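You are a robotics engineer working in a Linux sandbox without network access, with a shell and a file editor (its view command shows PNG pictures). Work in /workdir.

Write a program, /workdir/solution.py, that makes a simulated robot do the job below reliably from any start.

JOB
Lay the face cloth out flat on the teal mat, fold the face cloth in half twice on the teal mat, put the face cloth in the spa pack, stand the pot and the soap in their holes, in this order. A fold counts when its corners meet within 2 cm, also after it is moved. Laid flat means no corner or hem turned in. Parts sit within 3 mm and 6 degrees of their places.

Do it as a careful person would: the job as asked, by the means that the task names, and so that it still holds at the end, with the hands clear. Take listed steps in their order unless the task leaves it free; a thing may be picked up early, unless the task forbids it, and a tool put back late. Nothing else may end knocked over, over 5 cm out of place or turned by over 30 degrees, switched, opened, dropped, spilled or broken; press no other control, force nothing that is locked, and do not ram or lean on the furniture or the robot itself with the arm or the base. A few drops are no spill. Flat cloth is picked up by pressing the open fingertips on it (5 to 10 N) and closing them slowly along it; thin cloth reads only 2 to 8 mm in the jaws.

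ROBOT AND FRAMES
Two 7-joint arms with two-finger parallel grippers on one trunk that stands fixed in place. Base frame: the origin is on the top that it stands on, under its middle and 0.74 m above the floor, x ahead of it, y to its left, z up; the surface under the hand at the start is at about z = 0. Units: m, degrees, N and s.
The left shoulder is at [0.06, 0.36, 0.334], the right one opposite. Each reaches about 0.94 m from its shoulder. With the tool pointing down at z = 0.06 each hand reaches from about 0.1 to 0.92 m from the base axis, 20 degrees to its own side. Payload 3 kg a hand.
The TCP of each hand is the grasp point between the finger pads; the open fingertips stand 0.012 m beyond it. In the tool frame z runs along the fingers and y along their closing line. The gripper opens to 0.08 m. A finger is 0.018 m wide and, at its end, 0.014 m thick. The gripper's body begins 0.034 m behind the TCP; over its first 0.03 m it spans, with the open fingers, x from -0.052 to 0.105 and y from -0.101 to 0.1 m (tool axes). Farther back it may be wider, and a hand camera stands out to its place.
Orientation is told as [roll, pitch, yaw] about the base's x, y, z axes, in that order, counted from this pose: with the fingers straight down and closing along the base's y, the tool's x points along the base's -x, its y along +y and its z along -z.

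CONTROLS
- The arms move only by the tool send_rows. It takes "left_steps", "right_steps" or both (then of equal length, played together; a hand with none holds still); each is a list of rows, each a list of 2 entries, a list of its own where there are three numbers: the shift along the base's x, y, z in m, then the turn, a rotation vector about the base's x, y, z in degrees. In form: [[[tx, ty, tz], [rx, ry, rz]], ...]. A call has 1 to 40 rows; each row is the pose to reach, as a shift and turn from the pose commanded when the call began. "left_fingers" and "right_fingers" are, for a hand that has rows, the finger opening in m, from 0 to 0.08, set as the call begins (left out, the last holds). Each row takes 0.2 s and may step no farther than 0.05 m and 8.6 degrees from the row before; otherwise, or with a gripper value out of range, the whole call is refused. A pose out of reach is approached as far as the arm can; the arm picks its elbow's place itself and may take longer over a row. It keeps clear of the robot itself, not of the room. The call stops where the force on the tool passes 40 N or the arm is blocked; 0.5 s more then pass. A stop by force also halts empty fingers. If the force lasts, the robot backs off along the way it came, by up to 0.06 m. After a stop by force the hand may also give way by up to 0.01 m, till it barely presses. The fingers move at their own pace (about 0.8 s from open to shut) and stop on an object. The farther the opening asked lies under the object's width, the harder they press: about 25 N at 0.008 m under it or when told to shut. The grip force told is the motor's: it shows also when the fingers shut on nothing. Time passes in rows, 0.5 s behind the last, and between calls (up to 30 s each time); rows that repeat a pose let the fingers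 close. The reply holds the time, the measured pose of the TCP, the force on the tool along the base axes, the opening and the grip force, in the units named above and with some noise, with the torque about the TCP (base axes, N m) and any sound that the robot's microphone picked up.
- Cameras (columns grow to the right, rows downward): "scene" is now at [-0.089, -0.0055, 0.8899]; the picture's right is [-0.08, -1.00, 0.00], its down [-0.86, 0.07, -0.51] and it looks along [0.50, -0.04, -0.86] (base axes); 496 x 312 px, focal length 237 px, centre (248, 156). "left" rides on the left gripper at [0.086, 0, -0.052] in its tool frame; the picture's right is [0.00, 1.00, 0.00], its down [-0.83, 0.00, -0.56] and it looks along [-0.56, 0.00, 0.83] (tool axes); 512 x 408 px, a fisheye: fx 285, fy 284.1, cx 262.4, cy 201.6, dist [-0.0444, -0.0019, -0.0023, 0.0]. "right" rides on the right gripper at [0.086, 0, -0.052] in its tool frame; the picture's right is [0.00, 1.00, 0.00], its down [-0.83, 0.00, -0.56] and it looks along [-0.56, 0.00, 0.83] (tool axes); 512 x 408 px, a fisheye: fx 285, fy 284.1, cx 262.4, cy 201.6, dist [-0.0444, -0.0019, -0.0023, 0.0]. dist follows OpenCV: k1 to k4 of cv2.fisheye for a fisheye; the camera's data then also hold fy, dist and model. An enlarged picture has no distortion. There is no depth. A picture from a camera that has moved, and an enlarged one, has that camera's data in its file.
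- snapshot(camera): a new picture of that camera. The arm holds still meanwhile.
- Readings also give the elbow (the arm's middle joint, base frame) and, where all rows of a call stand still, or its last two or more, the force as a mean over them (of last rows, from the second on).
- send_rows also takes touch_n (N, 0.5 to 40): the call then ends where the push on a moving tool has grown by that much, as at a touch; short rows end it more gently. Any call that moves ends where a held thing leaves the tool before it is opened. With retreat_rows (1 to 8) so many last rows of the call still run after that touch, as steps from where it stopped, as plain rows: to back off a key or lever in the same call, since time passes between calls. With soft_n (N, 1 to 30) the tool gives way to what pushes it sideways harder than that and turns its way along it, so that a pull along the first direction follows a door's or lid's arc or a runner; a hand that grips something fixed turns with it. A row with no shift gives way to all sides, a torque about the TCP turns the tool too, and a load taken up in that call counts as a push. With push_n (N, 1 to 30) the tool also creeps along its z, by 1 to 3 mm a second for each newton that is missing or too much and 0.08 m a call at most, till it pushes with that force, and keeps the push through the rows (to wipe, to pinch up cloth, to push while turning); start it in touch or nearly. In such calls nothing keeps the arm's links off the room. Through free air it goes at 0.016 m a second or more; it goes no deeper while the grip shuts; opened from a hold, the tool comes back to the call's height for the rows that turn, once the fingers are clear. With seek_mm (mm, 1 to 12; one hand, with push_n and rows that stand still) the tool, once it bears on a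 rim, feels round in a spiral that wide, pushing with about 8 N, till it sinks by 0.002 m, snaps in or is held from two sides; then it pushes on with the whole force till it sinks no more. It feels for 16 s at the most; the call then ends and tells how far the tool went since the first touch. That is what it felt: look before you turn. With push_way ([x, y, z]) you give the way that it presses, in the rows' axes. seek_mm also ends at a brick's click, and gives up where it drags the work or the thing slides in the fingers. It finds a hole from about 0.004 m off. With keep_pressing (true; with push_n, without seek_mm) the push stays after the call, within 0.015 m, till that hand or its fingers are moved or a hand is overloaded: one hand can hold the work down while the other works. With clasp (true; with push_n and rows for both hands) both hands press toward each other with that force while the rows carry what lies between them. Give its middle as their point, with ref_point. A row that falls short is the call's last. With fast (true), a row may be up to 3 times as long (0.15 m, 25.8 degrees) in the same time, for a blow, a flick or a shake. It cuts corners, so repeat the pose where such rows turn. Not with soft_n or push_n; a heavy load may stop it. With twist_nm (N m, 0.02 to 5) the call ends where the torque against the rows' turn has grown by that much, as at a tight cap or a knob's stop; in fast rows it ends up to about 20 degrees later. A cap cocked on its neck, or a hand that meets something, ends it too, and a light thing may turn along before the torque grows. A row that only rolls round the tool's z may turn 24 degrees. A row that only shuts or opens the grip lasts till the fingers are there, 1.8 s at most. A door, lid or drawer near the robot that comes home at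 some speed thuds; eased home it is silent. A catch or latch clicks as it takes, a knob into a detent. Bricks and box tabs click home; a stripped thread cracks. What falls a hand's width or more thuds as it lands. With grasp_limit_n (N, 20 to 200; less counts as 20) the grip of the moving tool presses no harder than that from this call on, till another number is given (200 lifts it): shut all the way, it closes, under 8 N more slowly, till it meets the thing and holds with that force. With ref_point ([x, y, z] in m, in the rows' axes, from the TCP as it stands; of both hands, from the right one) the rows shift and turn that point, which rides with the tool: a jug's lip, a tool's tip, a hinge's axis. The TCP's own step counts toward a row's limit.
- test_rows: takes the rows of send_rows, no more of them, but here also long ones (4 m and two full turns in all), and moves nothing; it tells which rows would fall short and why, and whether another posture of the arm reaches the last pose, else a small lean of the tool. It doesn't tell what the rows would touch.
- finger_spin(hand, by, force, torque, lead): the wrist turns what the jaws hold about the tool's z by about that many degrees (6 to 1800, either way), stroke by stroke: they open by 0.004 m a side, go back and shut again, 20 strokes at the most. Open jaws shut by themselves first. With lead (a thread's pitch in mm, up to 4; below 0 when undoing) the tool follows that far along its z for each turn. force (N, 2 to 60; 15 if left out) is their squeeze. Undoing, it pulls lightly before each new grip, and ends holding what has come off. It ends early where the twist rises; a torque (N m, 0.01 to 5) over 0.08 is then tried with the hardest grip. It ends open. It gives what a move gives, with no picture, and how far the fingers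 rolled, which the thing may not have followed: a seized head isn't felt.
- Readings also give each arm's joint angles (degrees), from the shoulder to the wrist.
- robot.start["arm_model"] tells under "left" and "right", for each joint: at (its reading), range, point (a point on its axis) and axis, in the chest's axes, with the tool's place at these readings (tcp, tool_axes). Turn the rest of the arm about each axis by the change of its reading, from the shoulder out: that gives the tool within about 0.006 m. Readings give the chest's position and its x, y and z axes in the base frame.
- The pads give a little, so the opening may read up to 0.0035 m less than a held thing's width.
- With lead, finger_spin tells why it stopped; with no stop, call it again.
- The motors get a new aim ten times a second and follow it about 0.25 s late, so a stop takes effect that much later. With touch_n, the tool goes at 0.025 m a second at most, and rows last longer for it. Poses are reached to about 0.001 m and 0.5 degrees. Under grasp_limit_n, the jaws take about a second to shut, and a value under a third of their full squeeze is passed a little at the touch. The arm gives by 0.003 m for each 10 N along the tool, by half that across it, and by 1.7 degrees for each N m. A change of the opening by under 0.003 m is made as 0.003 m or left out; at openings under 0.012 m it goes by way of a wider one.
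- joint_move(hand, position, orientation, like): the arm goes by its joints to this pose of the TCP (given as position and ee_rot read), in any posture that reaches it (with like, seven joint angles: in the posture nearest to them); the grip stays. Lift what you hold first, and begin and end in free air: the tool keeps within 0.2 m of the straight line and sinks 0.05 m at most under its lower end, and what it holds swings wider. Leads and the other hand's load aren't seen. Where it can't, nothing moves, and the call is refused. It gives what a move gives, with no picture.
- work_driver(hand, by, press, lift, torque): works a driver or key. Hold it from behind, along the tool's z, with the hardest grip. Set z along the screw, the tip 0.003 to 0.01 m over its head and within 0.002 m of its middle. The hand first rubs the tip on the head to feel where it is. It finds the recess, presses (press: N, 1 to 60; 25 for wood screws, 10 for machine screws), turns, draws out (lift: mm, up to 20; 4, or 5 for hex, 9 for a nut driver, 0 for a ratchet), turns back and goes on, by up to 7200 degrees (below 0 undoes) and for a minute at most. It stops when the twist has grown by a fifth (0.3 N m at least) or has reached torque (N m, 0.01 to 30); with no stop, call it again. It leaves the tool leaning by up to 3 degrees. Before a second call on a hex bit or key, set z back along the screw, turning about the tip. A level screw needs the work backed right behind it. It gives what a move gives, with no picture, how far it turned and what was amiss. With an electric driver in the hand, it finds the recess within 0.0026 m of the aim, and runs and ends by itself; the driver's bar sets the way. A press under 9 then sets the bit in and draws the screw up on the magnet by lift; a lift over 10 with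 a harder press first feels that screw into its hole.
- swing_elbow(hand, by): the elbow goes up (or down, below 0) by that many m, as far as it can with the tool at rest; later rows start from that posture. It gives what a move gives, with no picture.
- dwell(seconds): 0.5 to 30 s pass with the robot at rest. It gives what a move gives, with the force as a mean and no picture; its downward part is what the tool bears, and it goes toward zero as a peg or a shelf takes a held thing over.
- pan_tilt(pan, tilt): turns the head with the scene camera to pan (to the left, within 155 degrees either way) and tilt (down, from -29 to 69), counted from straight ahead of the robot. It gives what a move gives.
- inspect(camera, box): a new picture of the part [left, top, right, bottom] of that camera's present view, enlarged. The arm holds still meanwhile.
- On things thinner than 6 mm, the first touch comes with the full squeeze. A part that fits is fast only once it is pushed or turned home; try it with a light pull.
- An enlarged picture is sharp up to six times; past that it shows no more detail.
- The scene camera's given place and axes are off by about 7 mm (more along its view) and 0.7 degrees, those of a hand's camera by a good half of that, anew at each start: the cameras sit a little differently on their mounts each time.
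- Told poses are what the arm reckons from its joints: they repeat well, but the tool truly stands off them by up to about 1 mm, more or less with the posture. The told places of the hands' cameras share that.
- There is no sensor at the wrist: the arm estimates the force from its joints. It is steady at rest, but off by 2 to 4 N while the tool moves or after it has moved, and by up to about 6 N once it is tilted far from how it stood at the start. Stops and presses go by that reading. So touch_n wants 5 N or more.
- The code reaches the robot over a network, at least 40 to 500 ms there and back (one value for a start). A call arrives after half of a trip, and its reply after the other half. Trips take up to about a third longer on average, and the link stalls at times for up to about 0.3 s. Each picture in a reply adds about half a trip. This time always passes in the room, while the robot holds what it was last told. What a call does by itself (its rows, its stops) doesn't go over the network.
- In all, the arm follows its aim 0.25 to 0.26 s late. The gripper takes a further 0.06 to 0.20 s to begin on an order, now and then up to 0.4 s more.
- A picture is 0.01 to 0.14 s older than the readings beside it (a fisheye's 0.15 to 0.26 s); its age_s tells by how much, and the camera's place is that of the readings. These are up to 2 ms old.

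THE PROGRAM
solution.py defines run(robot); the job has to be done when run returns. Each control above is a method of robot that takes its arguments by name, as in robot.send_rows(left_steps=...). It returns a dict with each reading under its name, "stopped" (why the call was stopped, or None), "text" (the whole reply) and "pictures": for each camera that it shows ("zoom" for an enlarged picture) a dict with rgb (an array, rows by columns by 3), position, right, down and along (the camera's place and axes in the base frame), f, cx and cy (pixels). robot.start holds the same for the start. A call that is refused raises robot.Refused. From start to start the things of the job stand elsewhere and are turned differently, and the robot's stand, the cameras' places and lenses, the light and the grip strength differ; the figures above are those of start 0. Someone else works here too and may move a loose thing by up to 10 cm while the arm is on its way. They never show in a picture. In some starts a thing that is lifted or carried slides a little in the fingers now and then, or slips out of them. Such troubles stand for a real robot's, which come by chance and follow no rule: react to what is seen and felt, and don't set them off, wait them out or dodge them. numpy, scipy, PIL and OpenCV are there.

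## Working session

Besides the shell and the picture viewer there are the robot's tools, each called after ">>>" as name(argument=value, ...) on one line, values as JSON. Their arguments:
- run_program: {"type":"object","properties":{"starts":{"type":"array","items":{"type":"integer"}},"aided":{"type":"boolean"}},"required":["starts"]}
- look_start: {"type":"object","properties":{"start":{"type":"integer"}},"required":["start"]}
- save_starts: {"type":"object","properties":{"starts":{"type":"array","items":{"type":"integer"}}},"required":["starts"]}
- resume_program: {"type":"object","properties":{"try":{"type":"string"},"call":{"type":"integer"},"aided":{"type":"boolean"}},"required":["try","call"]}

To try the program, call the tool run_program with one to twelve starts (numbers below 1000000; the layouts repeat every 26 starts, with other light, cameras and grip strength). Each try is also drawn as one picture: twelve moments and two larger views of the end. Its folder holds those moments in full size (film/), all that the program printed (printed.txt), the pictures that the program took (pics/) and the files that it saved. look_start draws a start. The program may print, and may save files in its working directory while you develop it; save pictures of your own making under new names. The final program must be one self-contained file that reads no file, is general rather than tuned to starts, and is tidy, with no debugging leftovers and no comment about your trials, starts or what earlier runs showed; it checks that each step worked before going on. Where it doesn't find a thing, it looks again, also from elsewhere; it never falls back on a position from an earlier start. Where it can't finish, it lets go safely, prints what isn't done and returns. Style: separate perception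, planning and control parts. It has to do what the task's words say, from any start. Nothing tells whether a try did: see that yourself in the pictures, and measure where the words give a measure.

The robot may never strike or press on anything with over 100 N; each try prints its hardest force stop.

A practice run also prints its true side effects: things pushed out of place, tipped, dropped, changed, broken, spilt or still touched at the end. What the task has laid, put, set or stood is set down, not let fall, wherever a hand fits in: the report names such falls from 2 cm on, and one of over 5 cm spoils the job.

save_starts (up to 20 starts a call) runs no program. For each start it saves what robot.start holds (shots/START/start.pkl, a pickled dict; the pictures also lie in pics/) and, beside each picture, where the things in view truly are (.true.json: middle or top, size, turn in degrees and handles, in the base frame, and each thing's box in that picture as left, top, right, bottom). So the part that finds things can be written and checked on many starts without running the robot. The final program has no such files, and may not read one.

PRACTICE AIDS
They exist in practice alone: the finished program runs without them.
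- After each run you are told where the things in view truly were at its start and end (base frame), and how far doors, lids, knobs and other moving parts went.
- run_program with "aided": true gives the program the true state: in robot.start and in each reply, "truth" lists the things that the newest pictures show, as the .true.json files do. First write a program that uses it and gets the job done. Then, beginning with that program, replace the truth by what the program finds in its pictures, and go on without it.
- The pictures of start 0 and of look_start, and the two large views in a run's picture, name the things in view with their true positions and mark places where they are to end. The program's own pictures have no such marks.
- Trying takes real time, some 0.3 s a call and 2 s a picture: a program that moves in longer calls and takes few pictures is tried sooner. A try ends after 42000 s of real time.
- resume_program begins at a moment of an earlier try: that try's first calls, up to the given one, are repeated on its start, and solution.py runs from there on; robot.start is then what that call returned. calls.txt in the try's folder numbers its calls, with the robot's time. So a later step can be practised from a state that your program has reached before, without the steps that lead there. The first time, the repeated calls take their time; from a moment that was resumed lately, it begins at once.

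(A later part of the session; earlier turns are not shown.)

```bash
cd /workdir; cat src/parts/f_job.py
```

```text
# ======================================================================================
# The job
# ======================================================================================

class ClothWork:
    """Takes the cloth from its tray to the pack."""
    ROUNDS = 4
    LAYS = 25

    def __init__(self, arms, lookout):
        self.arms, self.lookout = arms, lookout
        self.chance = np.random.default_rng(0)
        self.site = self.tray = self.pack = None
        self.tray_moved, self.tray_pushed = np.zeros(2), False
        self.last_held = []

    def choose_site(self):
        """A place near the mat's middle that leaves the fingers room beside the pack."""
        (x, y), self.pack = self.lookout.mat.centre, self.lookout.pack()
        beside_pack = self.pack.world(box_corners(PACK))[:, 1].min() - 0.195
        self.site = np.array([x, np.clip(beside_pack, y - 0.02, y + 0.01)])

    def see_tray(self):
        """Find the tray and note how far the last push took it; gives the cloth's outline if it is in there."""
        before = self.tray
        self.tray, cloth = self.lookout.tray()
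        if self.tray_pushed:
            self.tray_moved += self.tray.centre - before.centre
        self.tray_pushed = False
        return cloth

    def shove_tray(self, wanted, tolerance):
        """Move the tray till the shift that is still wanted is small; gives the cloth's outline if it is in there."""
        cloth = self.see_tray()
        for _ in range(3):
            shift = wanted()
            if length(shift) < tolerance:
                break
            path = shove_path(self.tray, shift)
            self.arms.visit('left', at_height(path[0], 0.065)['left'], 0.08)
            if not self.arms.feel_down(['left'], path[0]['left'][2]):
                self.tray_pushed = True
                self.lookout.last_seen['tray'] = replace(self.tray, centre=self.tray.centre + shift)
                with suppress(Setback):
                    self.arms.move(path, 0.02)
            cloth = self.see_tray()
        return cloth

    def clear_tray(self):
        return self.shove_tray(lambda: clearing_shift(self.tray, self.site), 0.011)

    def restore_tray(self):
        if length(self.tray_moved) > 0.025:
            self.shove_tray(lambda: -self.tray_moved, 0.025)
        if length(self.tray_moved) > 0.045:
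            raise Setback('the tray is not back in its place')

    def set_down(self):
        """Lay whatever the hands still hold of the cloth on the mat."""
        holding = [hand for hand in HANDS if self.arms.holds(hand)]
        if holding:
            hand, other = holding[0], HANDS[holding[0] == 'left']
            with suppress(Setback):
                self.arms.stay([other], 1, 0.05)
                self.arms.park([other])
            with suppress(Setback):
                self.drape(hand)

    def drape(self, hand):
        *lift, lay = draping_path(hand, self.arms.pose(hand), self.site)
        try:
            self.arms.carry(lift)
            self.arms.move([lay], 0.035)
        finally:
            self.let_go([hand])

    def let_go(self, hands, opening=0.05):
        self.arms.stay(hands, 1, opening)
        self.last_held = [self.arms.pose(hand)[:2] for hand in hands]

    def stretch(self, widest):
        """Draw the hands apart till the cloth between them is taut; gives the gap to keep."""
        left, right = self.arms.where(HANDS).values()
        self.arms.move([abreast((left + right)[:2] / 2, widest, left[2])], 0.005, touch_n=6)
        return length((self.arms.pose('left') - self.arms.pose('right'))[:2]) - 0.004

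    def lay(self, way, gap, inset, release):
        start, *path = laying_path(self.site, way, gap, inset, release)
        self.arms.carry([start])
        self.arms.move(path, 0.035)
        self.let_go(HANDS)

    def first_in_reach(self, paths):
        return next((path for path in paths if self.arms.can_follow(path)), None)

    def take_near_corner(self, near, far, opening):
        """The left hand takes the cloth's corner in the tray's near left angle, if it can reach it."""
        arms, tray = self.arms, self.tray
        arms.park(['right'])
        route = self.first_in_reach(arms.route({'left': pose(near, 0.02, tray.yaw + turn, pitch)})
                                    for turn, pitch in ((-90, 0), (90, 0), (-90, 20), (90, -15)))
        if route is None:
            arms.park(['left'])
            return
        arms.travel(at_height(route[-1], 0.12), opening)
        outline = cloth_in_tray(arms.look('left'), tray)
        if outline is None or length(tray_grip(tray, outline, 1) - near) > 0.025:
            raise Setback('the cloth has moved')
        arms.pinch(route[-1], opening, inward=tray.centre)
        pulls = [[at_height(route[-1], 0.07), {'left': pose(aside_of(near, far), 0.10, tray.yaw - turn)}]
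                 for turn in (110, 150, 190, 250)]
        arms.carry(self.first_in_reach(pulls) or pulls[0], 0.03)

    def take_far_corner(self, far, opening):
        arms, tray = self.arms, self.tray
        arms.travel({'right': pose(far - tray.axes[1] * 0.03, 0.16, tray.yaw + 90)}, opening)
        outline = cloth_in_tray(arms.look('right'), tray)
        if outline and length(tray_grip(tray, outline, -1) - far) < 0.04:
            far = tray_grip(tray, outline, -1)
        arms.pinch({'right': pose(far, 0, tray.yaw + 90)}, opening, inward=tray.centre)
        arms.carry([at_height(arms.where(['right']), 0.10)], 0.03)

    def lay_from_tray(self):
        """Take the two corners at the tray's left side, one after the other, and lay the cloth out."""
        outline = self.clear_tray()
        if outline is None:
            raise Setback('the cloth is not in the tray')
        near, far = tray_grip(self.tray, outline, 1), tray_grip(self.tray, outline, -1)
        self.take_near_corner(near, far, 0.036)
        self.take_far_corner(far, 0.04)
        if not self.arms.holds('left'):
            self.set_down()
            return
        left, right = (each[:2] for each in self.arms.where(HANDS).values())
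        middle, gap, line = (left + right) / 2, length(left - right), nearest_turn(heading(left - right), 150)
        self.arms.carry([abreast(middle + (0.03, 0.04), gap, 0.22, line - 15),
                         abreast(middle + (0.05, 0.08), gap, 0.34, max(90, line - 35)),
                         abreast(self.site - X * 0.14, gap, 0.34)])
        self.lay(1, self.stretch(0.29), 0.04, 0.065)

    def has_room(self, spot):
        walls = np.vstack([self.tray.world(box_outline(TRAY)[0]), self.pack.world(box_outline(PACK)[0])])
        return clearance(spot, walls) > 0.036

    def lay_again(self, outline, attempt):
        """Take the cloth by what looks like a hem and lay it anew; failing that, draw it out by one corner."""
        arms, opening = self.arms, 0.036
        options = holds(outline, opening, self.last_held, lambda: self.chance.uniform(0, 0.3 * attempt))
        options = (hold for hold in options if self.has_room(hold.left) and self.has_room(hold.right))
        for hold in itertools.islice(options, 4 if outline.size[0] > 0.2 else 0):
            if arms.can_follow(arms.route(at_height(hold.waypoint, 0.02)) + lifting_path(hold, self.site)):
                self.last_held = [hold.left, hold.right]
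                arms.pinch(hold.waypoint, opening, inward=outline.box.centre)
                hold = replace(hold, left=arms.pose('left')[:2], right=arms.pose('right')[:2])
                arms.carry(lifting_path(hold, self.site))
                gap = length(hold.left - hold.right) if hold.is_hem else self.stretch(0.31)
                self.lay(hold.laying_way, gap, 0.003 + opening / 2, 0.05)
                return
        self.draw_out(outline)

    def draw_out(self, outline, opening=0.036):
        for spot, inward in loose_spots(outline, opening, lambda: self.chance.uniform(0, 0.15)):
            hand = 'left' if spot[1] > self.site[1] - 0.12 else 'right'
            grip = {hand: pose(spot, 0.02, natural_yaw(hand, spot, heading(inward) - 90, 180))}
            if self.has_room(spot):
                self.arms.make_way_for([hand])
                if self.arms.can_follow(self.arms.route(grip)):
                    self.arms.pinch(grip, opening, inward=outline.box.centre)
                    self.drape(hand)
                    return
        raise Setback('the cloth lies out of reach')

    def lies_on_site(self, corners):
        frame = square_frame(corners)
        return abs(frame.yaw) < 20 and all(self.lookout.mat.covers(corner, (MAT, MAT)) for corner in corners)

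    def flatten(self, outline):
        """Lay the cloth out till it is seen to lie flat on the mat; gives its outline and corners."""
        areas = []
        for attempt in itertools.count():
            corners = outline and flat_corners(outline, 0.004 * (attempt > 3))
            if corners is not None and self.lies_on_site(corners):
                return outline, corners
            if attempt == self.LAYS:
                raise Setback('the cloth does not lie flat')
            areas.append(outline.area / CLOTH ** 2 if outline else 0)
            try:
                if outline is None or self.tray.covers(outline.box.centre, TRAY):
                    self.lay_from_tray()
                elif len(areas) > 2 and areas[-1] < min(areas[-3] + 0.04, 0.6):
                    areas.clear()
                    self.draw_out(outline)
                else:
                    self.lay_again(outline, attempt)
            except Setback:
                self.set_down()
            outline = self.lookout.cloth(self.site)[0]

    def fold_once(self, outline, corners, way, side):
        grip, lift, lay = first_fold(outline, corners, self.site, way, side)
        self.arms.pinch(grip, 0.04)
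        self.arms.carry(lift, 0.03)
        self.arms.move(lay, 0.025)
        self.let_go(HANDS)
        self.arms.shift(HANDS, (-0.05 * way, 0, 0.002))
        return self.see_strip(heading(X * way))

    def see_strip(self, yaw):
        outline, views = self.lookout.cloth(self.site)
        return Stack.seen(views, outline.box.centre, yaw, 2)

    def fold_twice(self, strip, side, **kw):
        self.arms.park(['right'])
        for opening, push in ((0.052, 10), (0.06, 14)):
            grip, path = second_fold(strip, side, opening, **kw)
            with suppress(Setback):
                self.arms.pinch(grip, opening, push, least=0.0075)
                break
        else:
            raise Setback('the fingers do not catch both layers')
        self.arms.move(path, 0.02)
        self.let_go(['left'], opening + 0.018)
        return self.lookout.stack(strip.frame.world((0, -side * 0.075)), strip.frame.yaw, 4)

    def stow(self, square, side, along, inset, slew):
        grip, carry, draw, release, yaw = stowing(square, side, self.pack, along, inset, slew)
        self.arms.pinch(grip, 0.08, 12, least=0.012)
        self.arms.carry(carry, 0.035)
        self.arms.move(draw, 0.015)
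        self.arms.unpinch('left', 0.06, release)
        return self.lookout.stack(self.pack.world(BAY), yaw, 5)

    def carry_out(self):
        """Flatten, fold, fold and stow; whatever comes out badly sends the cloth back to the first step."""
        for turn in range(self.ROUNDS):
            flat = self.flatten(self.lookout.cloth(self.site)[0] if turn else None)
            try:
                strip = self.fold_once(*flat)
                check_strip(strip)
                square = self.fold_twice(strip)
                check_square(square)
                stowed = self.stow(square)
                check_square(stowed)
                check_in_bay(stowed, self.pack)
                return
            except Setback as setback:
                trouble = setback
                self.set_down()
        raise trouble


class PartWork:
    """Stands the pot or the soap in its hole."""
    TRIES = 6

    def __init__(self, arms, lookout, part):
        self.arms, self.lookout, self.part = arms, lookout, part
        self.pack = None

    def obstacles(self):
        points = [self.pack.world(box_outline(PACK)[0])]
        if self.part is POT:
            with suppress(Setback):
                points.append(self.lookout.part(SOAP).world(SOAP.outline()[0]))
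        return np.vstack(points)

    def choose_grasp(self, frame, obstacles, opening):
        liked = seating_yaw(self.pack, self.part)
        for hand in HANDS:
            self.arms.make_way_for([hand])
            for yaw in grasping_yaws(hand, self.part, frame, obstacles, opening, liked):
                first, *rest = grasping_path(hand, frame, yaw)
                if self.arms.can_follow(self.arms.route(first) + rest):
                    return hand, yaw
        raise Setback(f'the {self.part.name} is out of reach')

    def pick(self, hand, frame, yaw, opening):
        """Grasp the part; gives how it is seen to sit in the fingers."""
        arms, part = self.arms, self.part
        arms.travel(grasping_path(hand, frame, yaw)[0])
        frame, share = fit_part([arms.look(hand)], part, frame)
        if not part.is_round:
            yaw = nearest_turn(frame.yaw - 90, yaw, 180)
        arms.move(grasping_path(hand, frame, yaw)[1:2], opening=opening)
        again, share_again = fit_part([arms.look(hand)], part, frame)
        if min(share, share_again) < 0.45 or length(again.centre - frame.centre) > 0.006:
            raise Setback(f'the {part.name} has moved')
        arms.feel_down([hand], frame.z + GRIP_HEIGHT)
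        if arms.pose(hand)[2] > frame.z + GRIP_HEIGHT + 0.005:
            raise Setback(f'the fingers do not fit round the {part.name}')
        arms.stay([hand], 3, 0, grasp_limit_n=20)
        if abs(arms.width(hand) - part.size[0]) > 0.004:
            self.let_go(hand)
            raise Setback(f'the fingers missed the {part.name}')
        return self.lookout.held(hand, part)

    def sink(self):
        """Lower the part till it bears on something; gives how far it then stands above the hole's floor."""
        seated = HOLE_FLOOR + GRIP_HEIGHT
        self.arms.feel_down(['left'], seated - 0.002)
        return self.arms.pose('left')[2] - seated

    def rub_in(self):
        """Press the part down and move it to and fro along the jaws, so that an end on the rim slips off."""
        here = self.arms.pose('left')
        self.arms.send(solo('left', *[here + (*unit(here[3]) * shift, 0, 0, 0, 0)
                                      for shift in (0, 0.002, 0.004, 0.002, -0.001, -0.004, -0.002, 0)]), push_n=6)

    def insert(self, grasped):
        arms, part = self.arms, self.part
        here, yaw = arms.pose('left'), seating_yaw(self.pack, part)
        places = way_to_hole(self.pack, part, here[:2])
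        arms.carry(carrying_path('left', places, here[3], yaw), 0.03)
        held = self.lookout.held('left', part)
        slide = 0.0 if held is None or grasped is None else held[0] - grasped[0]
        goal = places[-1] - unit(yaw) * slide * (abs(slide) > 0.0025)
        arms.move(solo('left', pose(goal, 0.06, yaw)), 0.01)
        proud = self.sink()
        if proud > 0.009:
            arms.stay(['left'], 3, push_n=8, seek_mm=5)
            proud = self.sink()
        if proud > 0.003:
            self.rub_in()
            proud = self.sink()
        if proud > 0.009:
            raise Setback(f'the {part.name} does not go into its hole')
        self.let_go('left')

    def let_go(self, hand):
        self.arms.stay([hand], 3, min(self.arms.width(hand) + 0.008, 0.08))
        self.arms.rise([hand], 0.04)
        self.lookout.last_seen[self.part.name] = Frame(self.arms.pose(hand)[:2])

    def set_on_mat(self, hand):
        """Set the held part down where the left hand takes it with ease."""
        here, handy = self.arms.pose(hand), self.lookout.mat.world((-0.08, 0.08))
        places = [here[:2], handy]
        if self.pack.covers(here[:2], PACK):
            places[1:] = way_to_hole(self.pack, self.part, handy)[-2::-1]
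        try:
            self.arms.carry(carrying_path(hand, places, here[3], heading(handy - SHOULDER[hand])), 0.03)
        finally:
            self.arms.feel_down([hand], GRIP_HEIGHT - 0.005)
            self.let_go(hand)

    def is_seated(self):
        """Whether the part is seen at its hole and its top is felt to be as low as it belongs."""
        arms, part, pack = self.arms, self.part, self.pack
        hole, yaw = pack.world(part.hole), seating_yaw(pack, part)
        frame, share = fit_part([self.lookout.close_up(hole, yaw)], part, Frame(hole, pack.yaw, HOLE_FLOOR))
        if share < 0.4 or length(frame.centre - hole) > 0.008:
            return False
        top = HOLE_FLOOR + part.height + FINGERTIP
        arms.move(solo('left', pose(hole, top + 0.025, yaw)), opening=0)
        touched = arms.feel_down(['left'], top - 0.004)
        felt = arms.pose('left')[2]
        arms.rise(['left'], 0.04)
        return touched and felt < top + 0.003

    def attempt(self):
        """One go at bringing the part home; tells whether it sits in its hole afterwards."""
        part = self.part
        self.pack = self.lookout.pack()
        obstacles, frame = self.obstacles(), self.lookout.part(part)
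        at_hole = length(frame.centre - self.pack.world(part.hole)) < 0.008
        if at_hole and self.is_seated():
            return True
        if not at_hole:
            self.pack = self.lookout.hole(self.pack, part)
        in_pack = self.pack.covers(frame.centre, PACK)
        frame = replace(frame, z=max(frame.z, HOLE_FLOOR) if in_pack else 0.0)
        opening = part.size[0] + (0.01 if in_pack else 0.018)
        hand, yaw = self.choose_grasp(frame, obstacles, opening)
        grasped = self.pick(hand, frame, yaw, opening)
        if hand == 'right' or at_hole:
            self.set_on_mat(hand)
            return False
        self.insert(grasped)
        return self.is_seated()

    def carry_out(self):
        trouble = Setback(f'the {self.part.name} does not sit in its hole')
        for _ in range(self.TRIES):
            try:
                if self.attempt():
                    return
            except Setback as setback:
                trouble = setback
                for hand in filter(self.arms.holds, HANDS):
                    with suppress(Setback):
                        self.set_on_mat(hand)
        raise trouble


def run(robot):
    arms = Arms(robot)
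    lookout = Lookout(arms)
    cloth = ClothWork(arms, lookout)
    steps = [('find the mat', lookout.survey),
             ('find the pack', cloth.choose_site),
             ('lay out, fold and stow the cloth', cloth.carry_out),
             ('stand the pot in its hole', PartWork(arms, lookout, POT).carry_out),
             ('stand the soap in its hole', PartWork(arms, lookout, SOAP).carry_out)]
    for index, (name, step) in enumerate(steps):
        try:
            step()
        except Setback as setback:
            print(f'Not done: {name} ({setback})')
            if index < 2:
                break
    for name, step in (('put the tray back', cloth.restore_tray), ('take the hands clear', arms.park)):
        try:
            step()
        except Setback as setback:
            print(f'Not done: {name} ({setback})')
```

```bash
cd /workdir; cat src/parts/z_dev.py src/x32.py; cat tools/build.sh tools/dry.py
```

```text
# ---- development wrapper (not part of the program) ----
import os, pickle, time, traceback
DEV = dict(n=0, rec=[], tag='', truth={}, log=open('log.txt', 'w'), arms=None, start=int(os.getcwd().split('start')[-1]))
def say(*a):
    t = DEV['arms'].state['t'] if DEV['arms'] else 0
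    DEV['log'].write(f"{DEV['n']:4d} {t:6.1f} " + ' '.join(str(x) for x in a) + '\n'); DEV['log'].flush()
def mm(v): return np.round(np.asarray(v, float) * 1000).astype(int).tolist()
def true(name, key='centre'): return next((t for t in DEV['truth'] if t['name'] == name and key in t), None)
def cloth_truth():
    t = true('face cloth')
    if not t: return ''
    c = np.array(t['own_corners']); xy = c[:, :2]
    far = max(length(a - b) for a in xy for b in xy)
    if t['lies_open'] > 0.65: d = 'sides %s mid %s' % (mm([length(xy[i] - xy[i - 1]) for i in range(4)]), mm(xy.mean(0)))
    elif far > 0.1: d = 'c0-c3 %s c1-c2 %s' % (mm(c[0] - c[3]), mm(c[1] - c[2]))
    else: d = 'x %s y %s z %s SPREAD %d' % (mm(xy[:, 0] - xy[:, 0].mean()), mm(xy[:, 1] - xy[:, 1].mean()), mm(c[:, 2]), round(far * 1000))
    return 'TRUE open %.2f top %d %s' % (t['lies_open'], t['top_z'] * 1000, d)
_call = Arms.call
def call(self, control, **kw):
    DEV['arms'] = self; DEV['n'] += 1
    r = _call(self, control, **kw)
    if r.get('pictures'):
        DEV['truth'] = r.get('truth') or []
        cam = kw.get('camera')
        DEV['rec'].append(dict(n=DEV['n'], t=self.state['t'], control=control, camera=cam, tag=DEV['tag'], truth=DEV['truth'], width=self.width('left'),
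                               pose=self.pose(cam) if cam in HANDS else None))
    for l in r['text'].split('\n'):
        if l and not l.startswith(('t:', 'left_', 'right_', 'left j', 'right j', 'chest', 'head', 'truth', 'stops so far', 'every row')) and 'changed by as much' not in l and control not in ('snapshot', 'inspect'):
            say('   TXT', control, l[:170])
    return r
Arms.call = call
_init = Setback.__init__
def _sinit(self, *a): _init(self, *a); say('SETBACK', *a)
Setback.__init__ = _sinit
def dump():
    pickle.dump(dict(rec=DEV['rec'], notes=DEV.get('notes', []), cams={k: (c.cast, c.mount) for k, c in DEV['arms'].cameras.items()}), open('rec.pkl', 'wb'))
def wrap(cls, name, after=None, tag=False):
    f = getattr(cls, name)
    def g(self, *a, **k):
        if tag: DEV['tag'] = name; say('>>', name)
        r = f(self, *a, **k)
        if after:
            try: after(self, r, *a, **k)
            except Setback: raise
            except Exception: say('DEVERR', traceback.format_exc())
        return r
    setattr(cls, name, g)
def fr(f): return '%s %.1f z%.1f' % (np.round(f.centre * 1000, 1).tolist(), f.yaw, f.z * 1000)
def tr(name):
    t = true(name); return 'TRUE %s %s tilt %s foot %s' % (mm(t['centre'][:2]), t['yaw'], t['tilt'], t['foot_top_z'][0]) if t else ''
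FULL = {'pot': 'night cream pot', 'soap': 'boxed soap'}
def zoom(view, cam, point, half):
    px = view.project(raised(point + box_corners((2 * half, 2 * half)), 0.012)); lo, hi = px.min(0), px.max(0)
    box = [int(max(lo[0], 0)), int(max(lo[1], 0)), int(min(hi[0], 511)), int(min(hi[1], 407))]
    if box[2] - box[0] > 20 and box[3] - box[1] > 20: DEV['arms'].call('inspect', camera=cam, box=box)
def stack_text(s):
    return 'size %s area %.3f ledge x+ %s y- %s y+ %s' % (mm(s.outline.size), s.outline.area / 0.09, mm(s.ledge(0, 1, np.linspace(-.06, -.02, 9))), mm(s.ledge(1, -1, np.linspace(0.02, .06, 9))), mm(s.ledge(1, 1, np.linspace(0.02, .06, 9))))
def after_cloth(self, r, *a):
    o = r[0]
    say('cloth area %.3f' % (o.area / 0.09), 'corners', [(mm(c.point), round(c.angle)) for c in o.corners], 'flat' if flat_corners(o) is not None else '', cloth_truth()); dump()
def after_stack(self, s, near, yaw, layers):
    say('stack', layers, stack_text(s), cloth_truth()); zoom(s.views[0], 'left', s.frame.centre, 0.10); dump()
def after_fold1(self, s, *a):
    say('RES fold1', stack_text(s), 'w', mm([s.extent(0, 1, l) + s.extent(0, -1, l) for l in (0.12, -0.12)]), cloth_truth())
def after_pinch(self, r, grip, *a, **k):
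    say('pinch', *['%s %s w%.1f g%.0f' % (h[0], mm(self.pose(h)[:3]), self.width(h) * 1000, self.state[h + '_grip_force']) for h in grip])
wrap(Lookout, 'survey', lambda s, r: say('mat', fr(s.mat), true('teal mat', 'top')), True)
wrap(Lookout, 'pack', lambda s, r: say('pack', fr(r), tr('spa pack')))
wrap(Lookout, 'hole', lambda s, r, p, part: say('hole', fr(r), 'same' if r is p else '', tr('spa pack')))
wrap(Lookout, 'tray', lambda s, r: say('tray', fr(r[0]), bool(r[1]), tr('face cloth tray')))
wrap(Lookout, 'part', lambda s, r, p: say(p.name, fr(r), tr(FULL[p.name])))
wrap(Lookout, 'held', lambda s, r, h, p: say('held', None if r is None else np.round(r * 1000, 1), 'tcp', np.round(s.arms.pose(h)[:4] * [1000, 1000, 1000, 1], 1).tolist(), tr(FULL[p.name])))
def after_corners(self, r, stack, hands):
    DEV.setdefault('notes', []).append(dict(n=DEV['n'], kind='corners', centre=stack.frame.centre, yaw=stack.frame.yaw, top=stack.top, hands=dict(hands), tips={h: stack.frame.world(stack.tip(s)) for h, s in hands.items()}, order=DEV.get('order'), layers=DEV.get('layers'))); dump()
wrap(Lookout, 'corners', after_corners)
wrap(Lookout, 'cloth', after_cloth); wrap(Lookout, 'stack', after_stack); wrap(Arms, 'pinch', after_pinch)
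wrap(Arms, 'feel_down', lambda s, r, hands, floor: DEV['tag'] in ('insert', 'is_seated', 'pick') and say('felt', r, round(s.pose(hands[0])[2] * 1000, 1), 'torque', s.state[hands[0] + '_torque']))
wrap(Arms, 'gather', lambda s, r, hands, p: say('gather', *['%s %s w%.1f g%.0f' % (h[0], mm(s.pose(h)[:3]), s.width(h) * 1000, s.state[h + '_grip_force']) for h in hands]))
wrap(Arms, 'carry', lambda s, r, path, *a: say('carried', *['%s w%.1f g%.0f' % (h[0], s.width(h) * 1000, s.state[h + '_grip_force']) for h in path[0]]))
for _n in ('lay_from_tray', 'lay_again', 'draw_out', 'drape', 'restore_tray'): wrap(ClothWork, _n, None, True)
wrap(ClothWork, 'stretch', lambda s, r, w: say('stretched', mm(r)))
wrap(ClothWork, 'flatten', lambda s, r, *a, **k: say('RES flat', cloth_truth()))
wrap(ClothWork, 'fold_once', None, True); wrap(ClothWork, 'see_strip', after_fold1)
wrap(ClothWork, 'fold_twice', lambda s, r, *a, **k: say('RES fold2', stack_text(r), cloth_truth()), True)
wrap(ClothWork, 'stow', lambda s, r, *a: say('RES stow', stack_text(r), 'off', mm(r.frame.centre - s.pack.world(BAY)), "yaw %.0f" % (nearest_turn(r.frame.yaw - s.pack.yaw, 0, 90)), tr("spa pack"), cloth_truth()), True)
wrap(PartWork, 'set_on_mat', None, True); wrap(PartWork, 'rub_in', lambda s, r: say('rubbed')); wrap(Arms, 'unwind', None, True); wrap(PartWork, 'pick', None, True); wrap(PartWork, 'insert', None, True)
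def after_seated(s, r):
    t, p = true(FULL[s.part.name]), true('spa pack')
    say('RES seated', s.part.name, r, tr(FULL[s.part.name]), t and p and np.round((Frame(np.array(p['centre'][:2]), p['yaw']).local(t['centre'][:2]) - s.part.hole) * 1000, 1)); dump()
wrap(PartWork, 'is_seated', after_seated, True)
_run = run
def run(robot):
    t0 = time.time()
    try: _run(robot)
    except Exception: say('ERROR', traceback.format_exc()); raise
    finally:
        say('END real %d s' % (time.time() - t0))
        if DEV['arms']: dump()


# ---- experiment 32 ----
ClothWork.LAYS = 6
def own():
    t = true('face cloth')
    if not t: raise Setback('no truth')
    return np.array(t['own_corners'])
def offsets(frame, side):
    q = own()[DEV['layers']]; d = (q[:, :2] - q[1, :2]) @ frame.axes.T * (1, -side)
    return q, d, max(length(a - b) for a in d for b in d)
def log_square(tag, frame, side):
    q, d, S = offsets(frame, side)
    say('LAY %-7s top %2d at %s x %s u %s z %s S %d' % (tag, true('face cloth')['top_z'] * 1000, mm(frame.local(q[1, :2]) * (1, -side)), mm(d[:, 0]), mm(d[:, 1]), mm(q[:, 2]), round(S * 1000)))
    return S
def log_strip(tag, frame, side):
    br, tr, tl, bl = own()[DEV['order']][:, :2]; M = frame.axes; e = {1: M @ (bl - tl), -1: M @ (br - tr)}
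    say('STR %-7s %s top %2d side %d bottom %s moving %s still %s' % (tag, ''.join(map(str, DEV['order'])), true('face cloth')['top_z'] * 1000, side, mm(frame.local((bl + br) / 2) * (1, side)), mm(e[side] * (1, side)), mm(e[-side] * (1, side))))
    return e[side] * (1, side), e[-side] * (1, side)
def stroke(A, grip, z, vec, opening, log):
    hands = list(grip); DEV['tag'] = 'stroke'
    if max(length((A.pose(h) - grip[h])[:2]) + abs(A.pose(h)[3] - natural_yaw(h, grip[h][:2], grip[h][3])) / 200 for h in hands) > 0.16: A.travel(at_height(grip, z + 0.03), opening)
    else: A.move([at_least(A.where(hands), z + 0.035), at_height(grip, z + 0.035)], opening=opening)
    f0 = [np.array(A.state[h + '_contact_force']) for h in hands]
    A.move([at_height(grip, z + 0.008), at_height(grip, z)], 0.012)
    f1 = [np.array(A.state[h + '_contact_force']) for h in hands]; z1 = [A.pose(h)[2] for h in hands]
    A.move([{h: g + (*vec, 0, 0, 0, 0) for h, g in at_height(grip, z).items()}], 0.005)
    say('   force', *['%s z%.1f down %s slid %s' % (h[0], zz * 1000, np.round(b - a, 1).tolist(), np.round(np.array(A.state[h + '_contact_force']) - a, 1).tolist()) for h, a, b, zz in zip(hands, f0, f1, z1)])
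    A.call('snapshot', camera='left')
    if true('face cloth'): log('pressed')
    A.rise(hands, 0.04); A.look('left')
    return log('stroked')
def strip_strokes(self, strip, side, k):
    A, f = self.arms, strip.frame; log = lambda tag: log_strip(tag, f, side); mv, st = log('hang')
    if strip.outline.size[0] < 0.28 or max(length(mv), length(st)) > 0.05: raise Setback('strip spoilt')
    crease, hem = -strip.extent(0, -1, 0), strip.extent(0, 1, 0); line = nearest_turn(f.yaw + 90, 90, 180)
    for i in range(2):
        x = (mv[0] + st[0]) / 2
        if x > -4.5e-3 or x < -0.03: break
        z = ((0.0235, 0.020), (0.022, 0.017), (0.019, 0.022))[k % 3][i]; ahead = (0.03, 0.05)[(k // 3 + i) % 2]; d = -x + 0.005
        say('VAR strip-x z', mm(z), 'ahead', mm(ahead), 'by', mm(d))
        mv, st = stroke(A, abreast(f.world((crease + ahead, 0)), 0.21, 0, line), z, -f.axes[0] * d, 0.0, log)
    for i in range(2):
        L = (mv[1] + st[1]) / 2
        if L > 0.009 or k // 6 == 1 and i: break
        z = ((0.0225, 0.019), (0.021, 0.017))[k % 2][i]; d = 0.013 - L + 0.003
        say('VAR strip-y z', mm(z), 'by', mm(d))
        mv, st = stroke(A, abreast(f.world((hem - 0.025, 0)), 0.22, 0, line), z, -f.axes[1] * side * d, 0.0, log)
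    return self.see_strip(f.yaw)
def square_strokes(self, square, side, k, count, floor=0.0):
    A, f = self.arms, square.frame; log = lambda tag: log_square(tag, f, side); ax, au = f.axes[0], -f.axes[1] * side
    yaw = nearest_turn(f.yaw + 90, -90, 180)
    for i in range(count):
        if A.state['t'] > 470: break
        q, d, S = offsets(f, side); j = k * 2 + i; z = (0.037, 0.034, 0.031, 0.027)[(k + i) % 4] + floor
        if S > 0.12: break
        if q[2:, 2].max() > 0.04 + floor or d[3, 1] < -0.04:
            say('VAR uncurl z', mm(z + 0.004))
            stroke(A, {'left': pose(q[1, :2] - ax * 0.04 - au * 0.10, 0, yaw)}, z + 0.004, au * 0.09, 0.04, log)
        elif d[2, 1] > 0.009 and d[3, 1] > -0.012:
            back = (0.095, 0.06)[j % 2]; say('VAR back z', mm(z + 0.003), 'inset', mm(back))
            stroke(A, {'left': pose(q[1, :2] - ax * 0.04 - au * back, 0, yaw)}, z + 0.003, -au * 0.016, 0.0, log)
        else:
            ix, iu, opening = ((0.025, 0.02, 0.0), (0.05, 0.025, 0.05), (0.025, 0.06, 0.0))[(k // 4 + i) % 3]; vec = ax * (0.0, 0.008)[j // 2 % 2] + au * 0.012
            say('VAR fwd z', mm(z), 'inset', mm([ix, iu]), 'open', mm(opening), 'vec', mm([vec @ ax, vec @ au]))
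            stroke(A, {'left': pose(q[3, :2] - ax * ix - au * iu, 0, yaw)}, z, vec, opening, log)
def x_carry_out(self):
    k, A, LO = min(DEV['start'] % 26, 11), self.arms, self.lookout; way = -1
    try:
        flat = self.flatten(None)
        c = own(); d = (c[:, :2] - c[:, :2].mean(0)) * way; f = lambda a, b: int(np.argmax(d @ (a, b)))
        order = DEV['order'] = [f(-1, -1), f(1, -1), f(1, 1), f(-1, 1)]; name = ''.join(map(str, order))
        side = 1 if name in ('1230', '3012', '3210', '1032') else -1
        say('VAR fold1', name, 'skew seen', mm(skew(flat[1])), 'true', mm(skew(c[:, :2])))
        strip = self.fold_once(*flat, way, side)
        if k % 4 != 3: strip = strip_strokes(self, strip, side, k)
        log_strip('final', strip.frame, side)
        DEV['layers'] = order[::side]
        square = self.fold_twice(strip, side, short=(0.022, 0.028)[k % 2]); log_square('turned', square.frame, side)
        LO.corners(square, {'left': -side}); A.look('left')
        square_strokes(self, square, side, k, 8 if k % 3 else 3)
        self.pack = LO.pack(); square = LO.stack(square.frame.centre, square.frame.yaw, 4)
        if log_square('ready', square.frame, side) < 0.04 and A.state['t'] < 400:
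            LO.corners(square, {'left': -side})
            square = self.stow(square, side, 0.015, 0.038, 0); log_square('stowed', square.frame, side); LO.corners(square, {'left': -side})
    except Setback:
        self.set_down()
ClothWork.carry_out = x_carry_out
PartWork.carry_out = lambda self: None
ClothWork.restore_tray = lambda self: None
#!/bin/bash
# build.sh [extra files]: solution.py = parts a..y + extras
cd /workdir; cat src/parts/[a-y]_*.py "$@" > solution.py; python3 -m py_compile solution.py && wc -l solution.py
"""Dry run of solution.py against a fake robot with a crude renderer (catches python errors and refused rows)."""
import sys,os,pickle,json,runpy,numpy as np,cv2
from scipy.spatial.transform import Rotation as Rot
st=sys.argv[1]; FAIL=float(os.environ.get('FAIL',0)); rng=np.random.default_rng(int(os.environ.get('SEED',0)))
U=lambda a:np.array([np.cos(np.radians(a)),np.sin(np.radians(a))])
CAM=np.array([[0,1,0],[-0.829,0,-0.559],[-0.559,0,0.829]]); DOWN=np.diag([-1.,1,-1]); H=('left','right')
def loc(P,c,yaw): d=P-c; return d@U(yaw),d@U(yaw+90)
def box(P,c,yaw,sx,sy): a,b=loc(P,c,yaw); return (abs(a)<sx/2)&(abs(b)<sy/2)
class Fake:
    class Refused(Exception): pass
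    def __init__(s):
        s.start=pickle.load(open('/workdir/shots/%d/start.pkl'%(int(st)%26),'rb'))
        T=json.load(open('/workdir/shots/%d/pics/000_scene.true.json'%(int(st)%26)))['things']
        g=lambda n,k='centre':next(([np.array(t[k][:2]),t.get('yaw',0),0.0] for t in T if t['name']==n and k in t),None)
        s.mat=g('teal mat','top'); s.tray=g('face cloth tray') or [g('face cloth')[0],90,0]; s.pack=g('spa pack'); s.pot=g('night cream pot'); s.soap=g('boxed soap')
        s.cloth=['tray']; s.held={}; s.s=dict(s.start,stopped=None,text='',pictures={}); s.n=0; s.rays={}; s.w={}
    def shape(s):
        k=s.cloth[0]
        if k=='tray': return s.tray[0],s.tray[1],0.17,0.195,0.02
        return (s.cloth[1],s.cloth[2])+{'curl':(.23,.3,.005),'flat':(.298,.3,.005),'strip':(.148,.305,.008),'square':(.155,.16,.02)}[k]
    def render(s,p):
        h,w=p['rgb'].shape[:2]; key=(w,p['f'])
        if key not in s.rays:
            u,v=np.meshgrid(np.arange(w)+.5-p['cx'],np.arange(h)+.5-p['cy']); x,y=u/p['f'],v/p.get('fy',p['f'])
            if p.get('model')=='fisheye':
                td=np.hypot(x,y)+1e-9; t=td.copy()
                for _ in range(8): t=td/(1+sum(k*t**(2*i+2) for i,k in enumerate(p['dist'])))
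                s.rays[key]=np.stack([np.sin(t)*x/td,np.sin(t)*y/td,np.cos(t)],-1)
            else: s.rays[key]=np.stack([x,y,np.ones_like(x)],-1)
        D=s.rays[key]@np.array([p['right'],p['down'],p['along']]); o=np.array(p['position']); S=(D[...,:2]/np.maximum(-D[...,2:],1e-3)).astype(np.float32)
        im=np.full((h,w,3),150.); P=lambda z:o[:2]+S*(o[2]-z)
        im[box(P(0),s.mat[0],0,.39,.39)]=(40,95,100); L=[]
        pc,py=s.pack[:2]; hp=pc+U(py)*.1033-U(py+90)*.0516; hs=pc+U(py)*.1033+U(py+90)*.036
        holes=lambda Q:(np.linalg.norm(Q-hp,axis=-1)<.0195)|box(Q,hs,py,.037,.089)
        L+=[(.004,lambda Q:box(Q,pc,py,.286,.212),(215,210,200)),(.002,lambda Q:box(Q,*s.tray[:2],.19,.21),(150,148,145))]
        for z in(.008,.012,.017,.022): L.append((z,lambda Q:box(Q,pc+U(py)*.103,py,.074,.2)&~holes(Q),(30,75,80)))
        for z in(0,.007,.014,.021,.028,.035): L.append((z,lambda Q:box(Q,pc,py,.286,.212)&~box(Q,pc,py,.276,.202),(70,105,55)))
        L.append((.039,lambda Q:box(Q,*s.tray[:2],.19,.21)&~box(Q,*s.tray[:2],.182,.202),(225,222,220)))
        if 'cloth' not in s.held.values() or s.cloth[0]=='tray': c=s.shape(); L.append((c[4],lambda Q:box(Q,*c[:4]),(200,130,140)))
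        for dz in(0,.008,.016,.023,.027,.032): L.append((s.pot[2]+dz,lambda Q:np.linalg.norm(Q-s.pot[0],axis=-1)<.0175,(50,50,110) if dz>.02 else (220,220,220)))
        for dz in(0,.004,.009,.013,.018,.022,.027): L.append((s.soap[2]+dz,lambda Q:box(Q,*s.soap[:2],.033,.085),(200,165,60)))
        for z,f,col in sorted(L,key=lambda l:l[0]): im[f(P(z))]=col
        return cv2.GaussianBlur(im,(0,0),0.6).astype(np.uint8)
    def snapshot(s,camera):
        s.n+=1; p=dict(s.start['pictures'][camera])
        if camera in H:
            T=Rot.from_euler('xyz',s.s[camera+'_ee_rot'],degrees=True).as_matrix()@DOWN; A=CAM@T.T
            p.update(position=np.array(s.s[camera+'_position'])+T@[.086,0,-.052],right=A[0],down=A[1],along=A[2])
        p['rgb']=s.render(p)
        if os.environ.get('SAVE'): cv2.imwrite('%03d.png'%s.n,p['rgb'][...,::-1])
        c=s.shape(); k=s.cloth[0]; L={'strip':[(.07,-.15),(.08,-.152),(.08,.148),(.07,.15)],'square':[(.07,-.07),(.08,-.07),(.08,-.09),(.07,-.07)]}.get(k,[(-.15,-.15),(.15,-.15),(.15,.15),(-.15,.15)])
        T=[dict(name='face cloth',centre=[*c[0],0],own_corners=[[*(c[0]+l),.005] for l in L],top_z=.02,lies_open={'strip':.5,'square':.28}.get(k,1))]
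        return dict(s.s,pictures={camera:p},stopped=None,truth=T)
    def inspect(s,camera,box):
        assert all(isinstance(b,int) for b in box) and box[0]<box[2] and box[1]<box[3]
        r=s.snapshot(camera); return dict(r,pictures={'zoom':r['pictures'][camera]})
    def test_rows(s,**k): json.dumps(k); s.n+=1; return dict(stopped=None,text='left hand would fall short' if rng.random()<FAIL else 'every row is in reach',pictures={})
    def send_rows(s,**k):
        s.n+=1; s.s=dict(s.s,stopped=None); L=set(); json.dumps(k); rel=[]
        for h in H:
            if h+'_steps' not in k: assert h+'_fingers' not in k; continue
            R=k[h+'_steps']; assert 1<=len(R)<=40; L.add(len(R)); p,q=np.zeros(3),Rot.identity(); p0=np.array(s.s[h+'_position'])
            f=k.get(h+'_fingers')
            if f is not None:
                s.last=f or getattr(s,'last',.08)
                assert 0<=f<=0.08; s.s[h+'_width']=f; s.s[h+'_grip_force']=20 if f==0 else 0
                if f>0 and h in s.held: rel.append((h,s.held.pop(h),p0))
                if f==0 and h in s.held: s.s[h+'_width']=s.w[h]
                elif f==0 and p0[2]<0.045 and rng.random()>FAIL:
                    n=next((n for n in('pot','soap') if np.linalg.norm(getattr(s,n)[0]-p0[:2])<.01),'cloth'); s.held[h]=n
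                    s.s[h+'_width']={'pot':.0336,'soap':.0326}.get(n) or {'strip':.009 if s.last>.045 else .004,'square':.016 if s.last>.065 else .009}.get(s.cloth[0],.004); s.w=dict(getattr(s,'w',{}),**{h:s.s[h+'_width']}); s.at=p0
            for a,b in R:
                b=Rot.from_rotvec(b,degrees=True); assert np.linalg.norm(a-p)<=0.05 and np.degrees((b*q.inv()).magnitude())<=8.6,(a,p); p,q=np.array(a),b
            p1=p+p0
            if 'touch_n' in k and h not in s.held:
                for n,ht in(('pot',.032),('soap',.027)):
                    t=getattr(s,n)
                    if s.s[h+'_width']<.01 and np.linalg.norm(t[0]-p1[:2])<.01 and p1[2]<t[2]+ht+.012: p1[2]=t[2]+ht+.012; s.s['stopped']='touch'
            if abs(p0[2]-.028)<.002 and abs(p1[2]-.028)<.002 and len(R)>2 and h not in s.held and f is None and np.linalg.norm(p)>.005: s.tray[0]=s.tray[0]+np.array(R[-2][0][:2])-R[0][0][:2]
            assert p1[2]>0.008,p1
            s.s[h+'_position']=list(p1); e=(q*Rot.from_euler('xyz',s.s[h+'_ee_rot'],degrees=True)).as_euler('xyz',degrees=True); s.s[h+'_ee_rot']=list(e)
            if s.held.get(h) in('pot','soap'):
                setattr(s,s.held[h],[p1[:2],e[2]+90,max(p1[2]-.0275,0)])
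                if rng.random()<FAIL/2: getattr(s,s.held.pop(h))[2]=0; s.s[h+'_width']=0; s.s['stopped']='the held thing left the tool'
            elif h in s.held and rng.random()<FAIL/8: s.held.pop(h); s.s[h+'_width']=0; s.s['stopped']='the held thing left the tool'; s.cloth=['curl',s.mat[0],20]
        for h,n,p0 in rel[:1]:
            if n!='cloth': getattr(s,n)[2]=.008 if box(p0[:2],*s.pack[:2],.28,.21) else 0; continue
            c=s.cloth; site=np.array([.5,s.mat[0][1]+.005])
            if np.linalg.norm(p0-s.at)<.01 or (len(rel)==2 and c[0]=='strip' and np.linalg.norm(p0[:2]-s.at[:2])<.3 and p0[2]<.03): continue
            if c[0]=='square' and s.w[h]<.012: s.cloth=['strip',site+[.015,0],0] if abs(p0[1]-site[1])>.085 and p0[2]<.026 else c; continue
            if c[0]=='square' and p0[1]<s.mat[0][1]+.19 and p0[2]<.035: s.cloth=['square',p0[:2],0]; continue
            if len(rel)==2: s.cloth=['curl',site,0] if c[0]=='tray' else ['strip',site+[.015,0],0] if c[0]=='flat' and p0[2]<.03 else ['flat',site,2]
            elif c[0]=='strip' and p0[2]<.048 and n=='cloth': s.cloth=['square',c[1]-[0,.075],0]
            elif c[0]=='square' and p0[1]>s.mat[0][1]+.19: s.cloth=['square',s.pack[0]-U(s.pack[1])*.038,s.pack[1]-90]
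            else: s.cloth=['curl',site,35]
        assert len(L)==1; s.s['t']+=0.2*L.pop()+0.7
        return s.s
    def __getattr__(s,n):
        assert n in('pan_tilt','dwell','swing_elbow','joint_move'),n
        return lambda **k: s.s
os.makedirs('/tmp/dry_start'+st,exist_ok=True); os.chdir('/tmp/dry_start'+st)
f=Fake(); runpy.run_path('/workdir/solution.py')['run'](f); print('dry ok',f.n,round(f.s['t']),file=sys.stderr)
```

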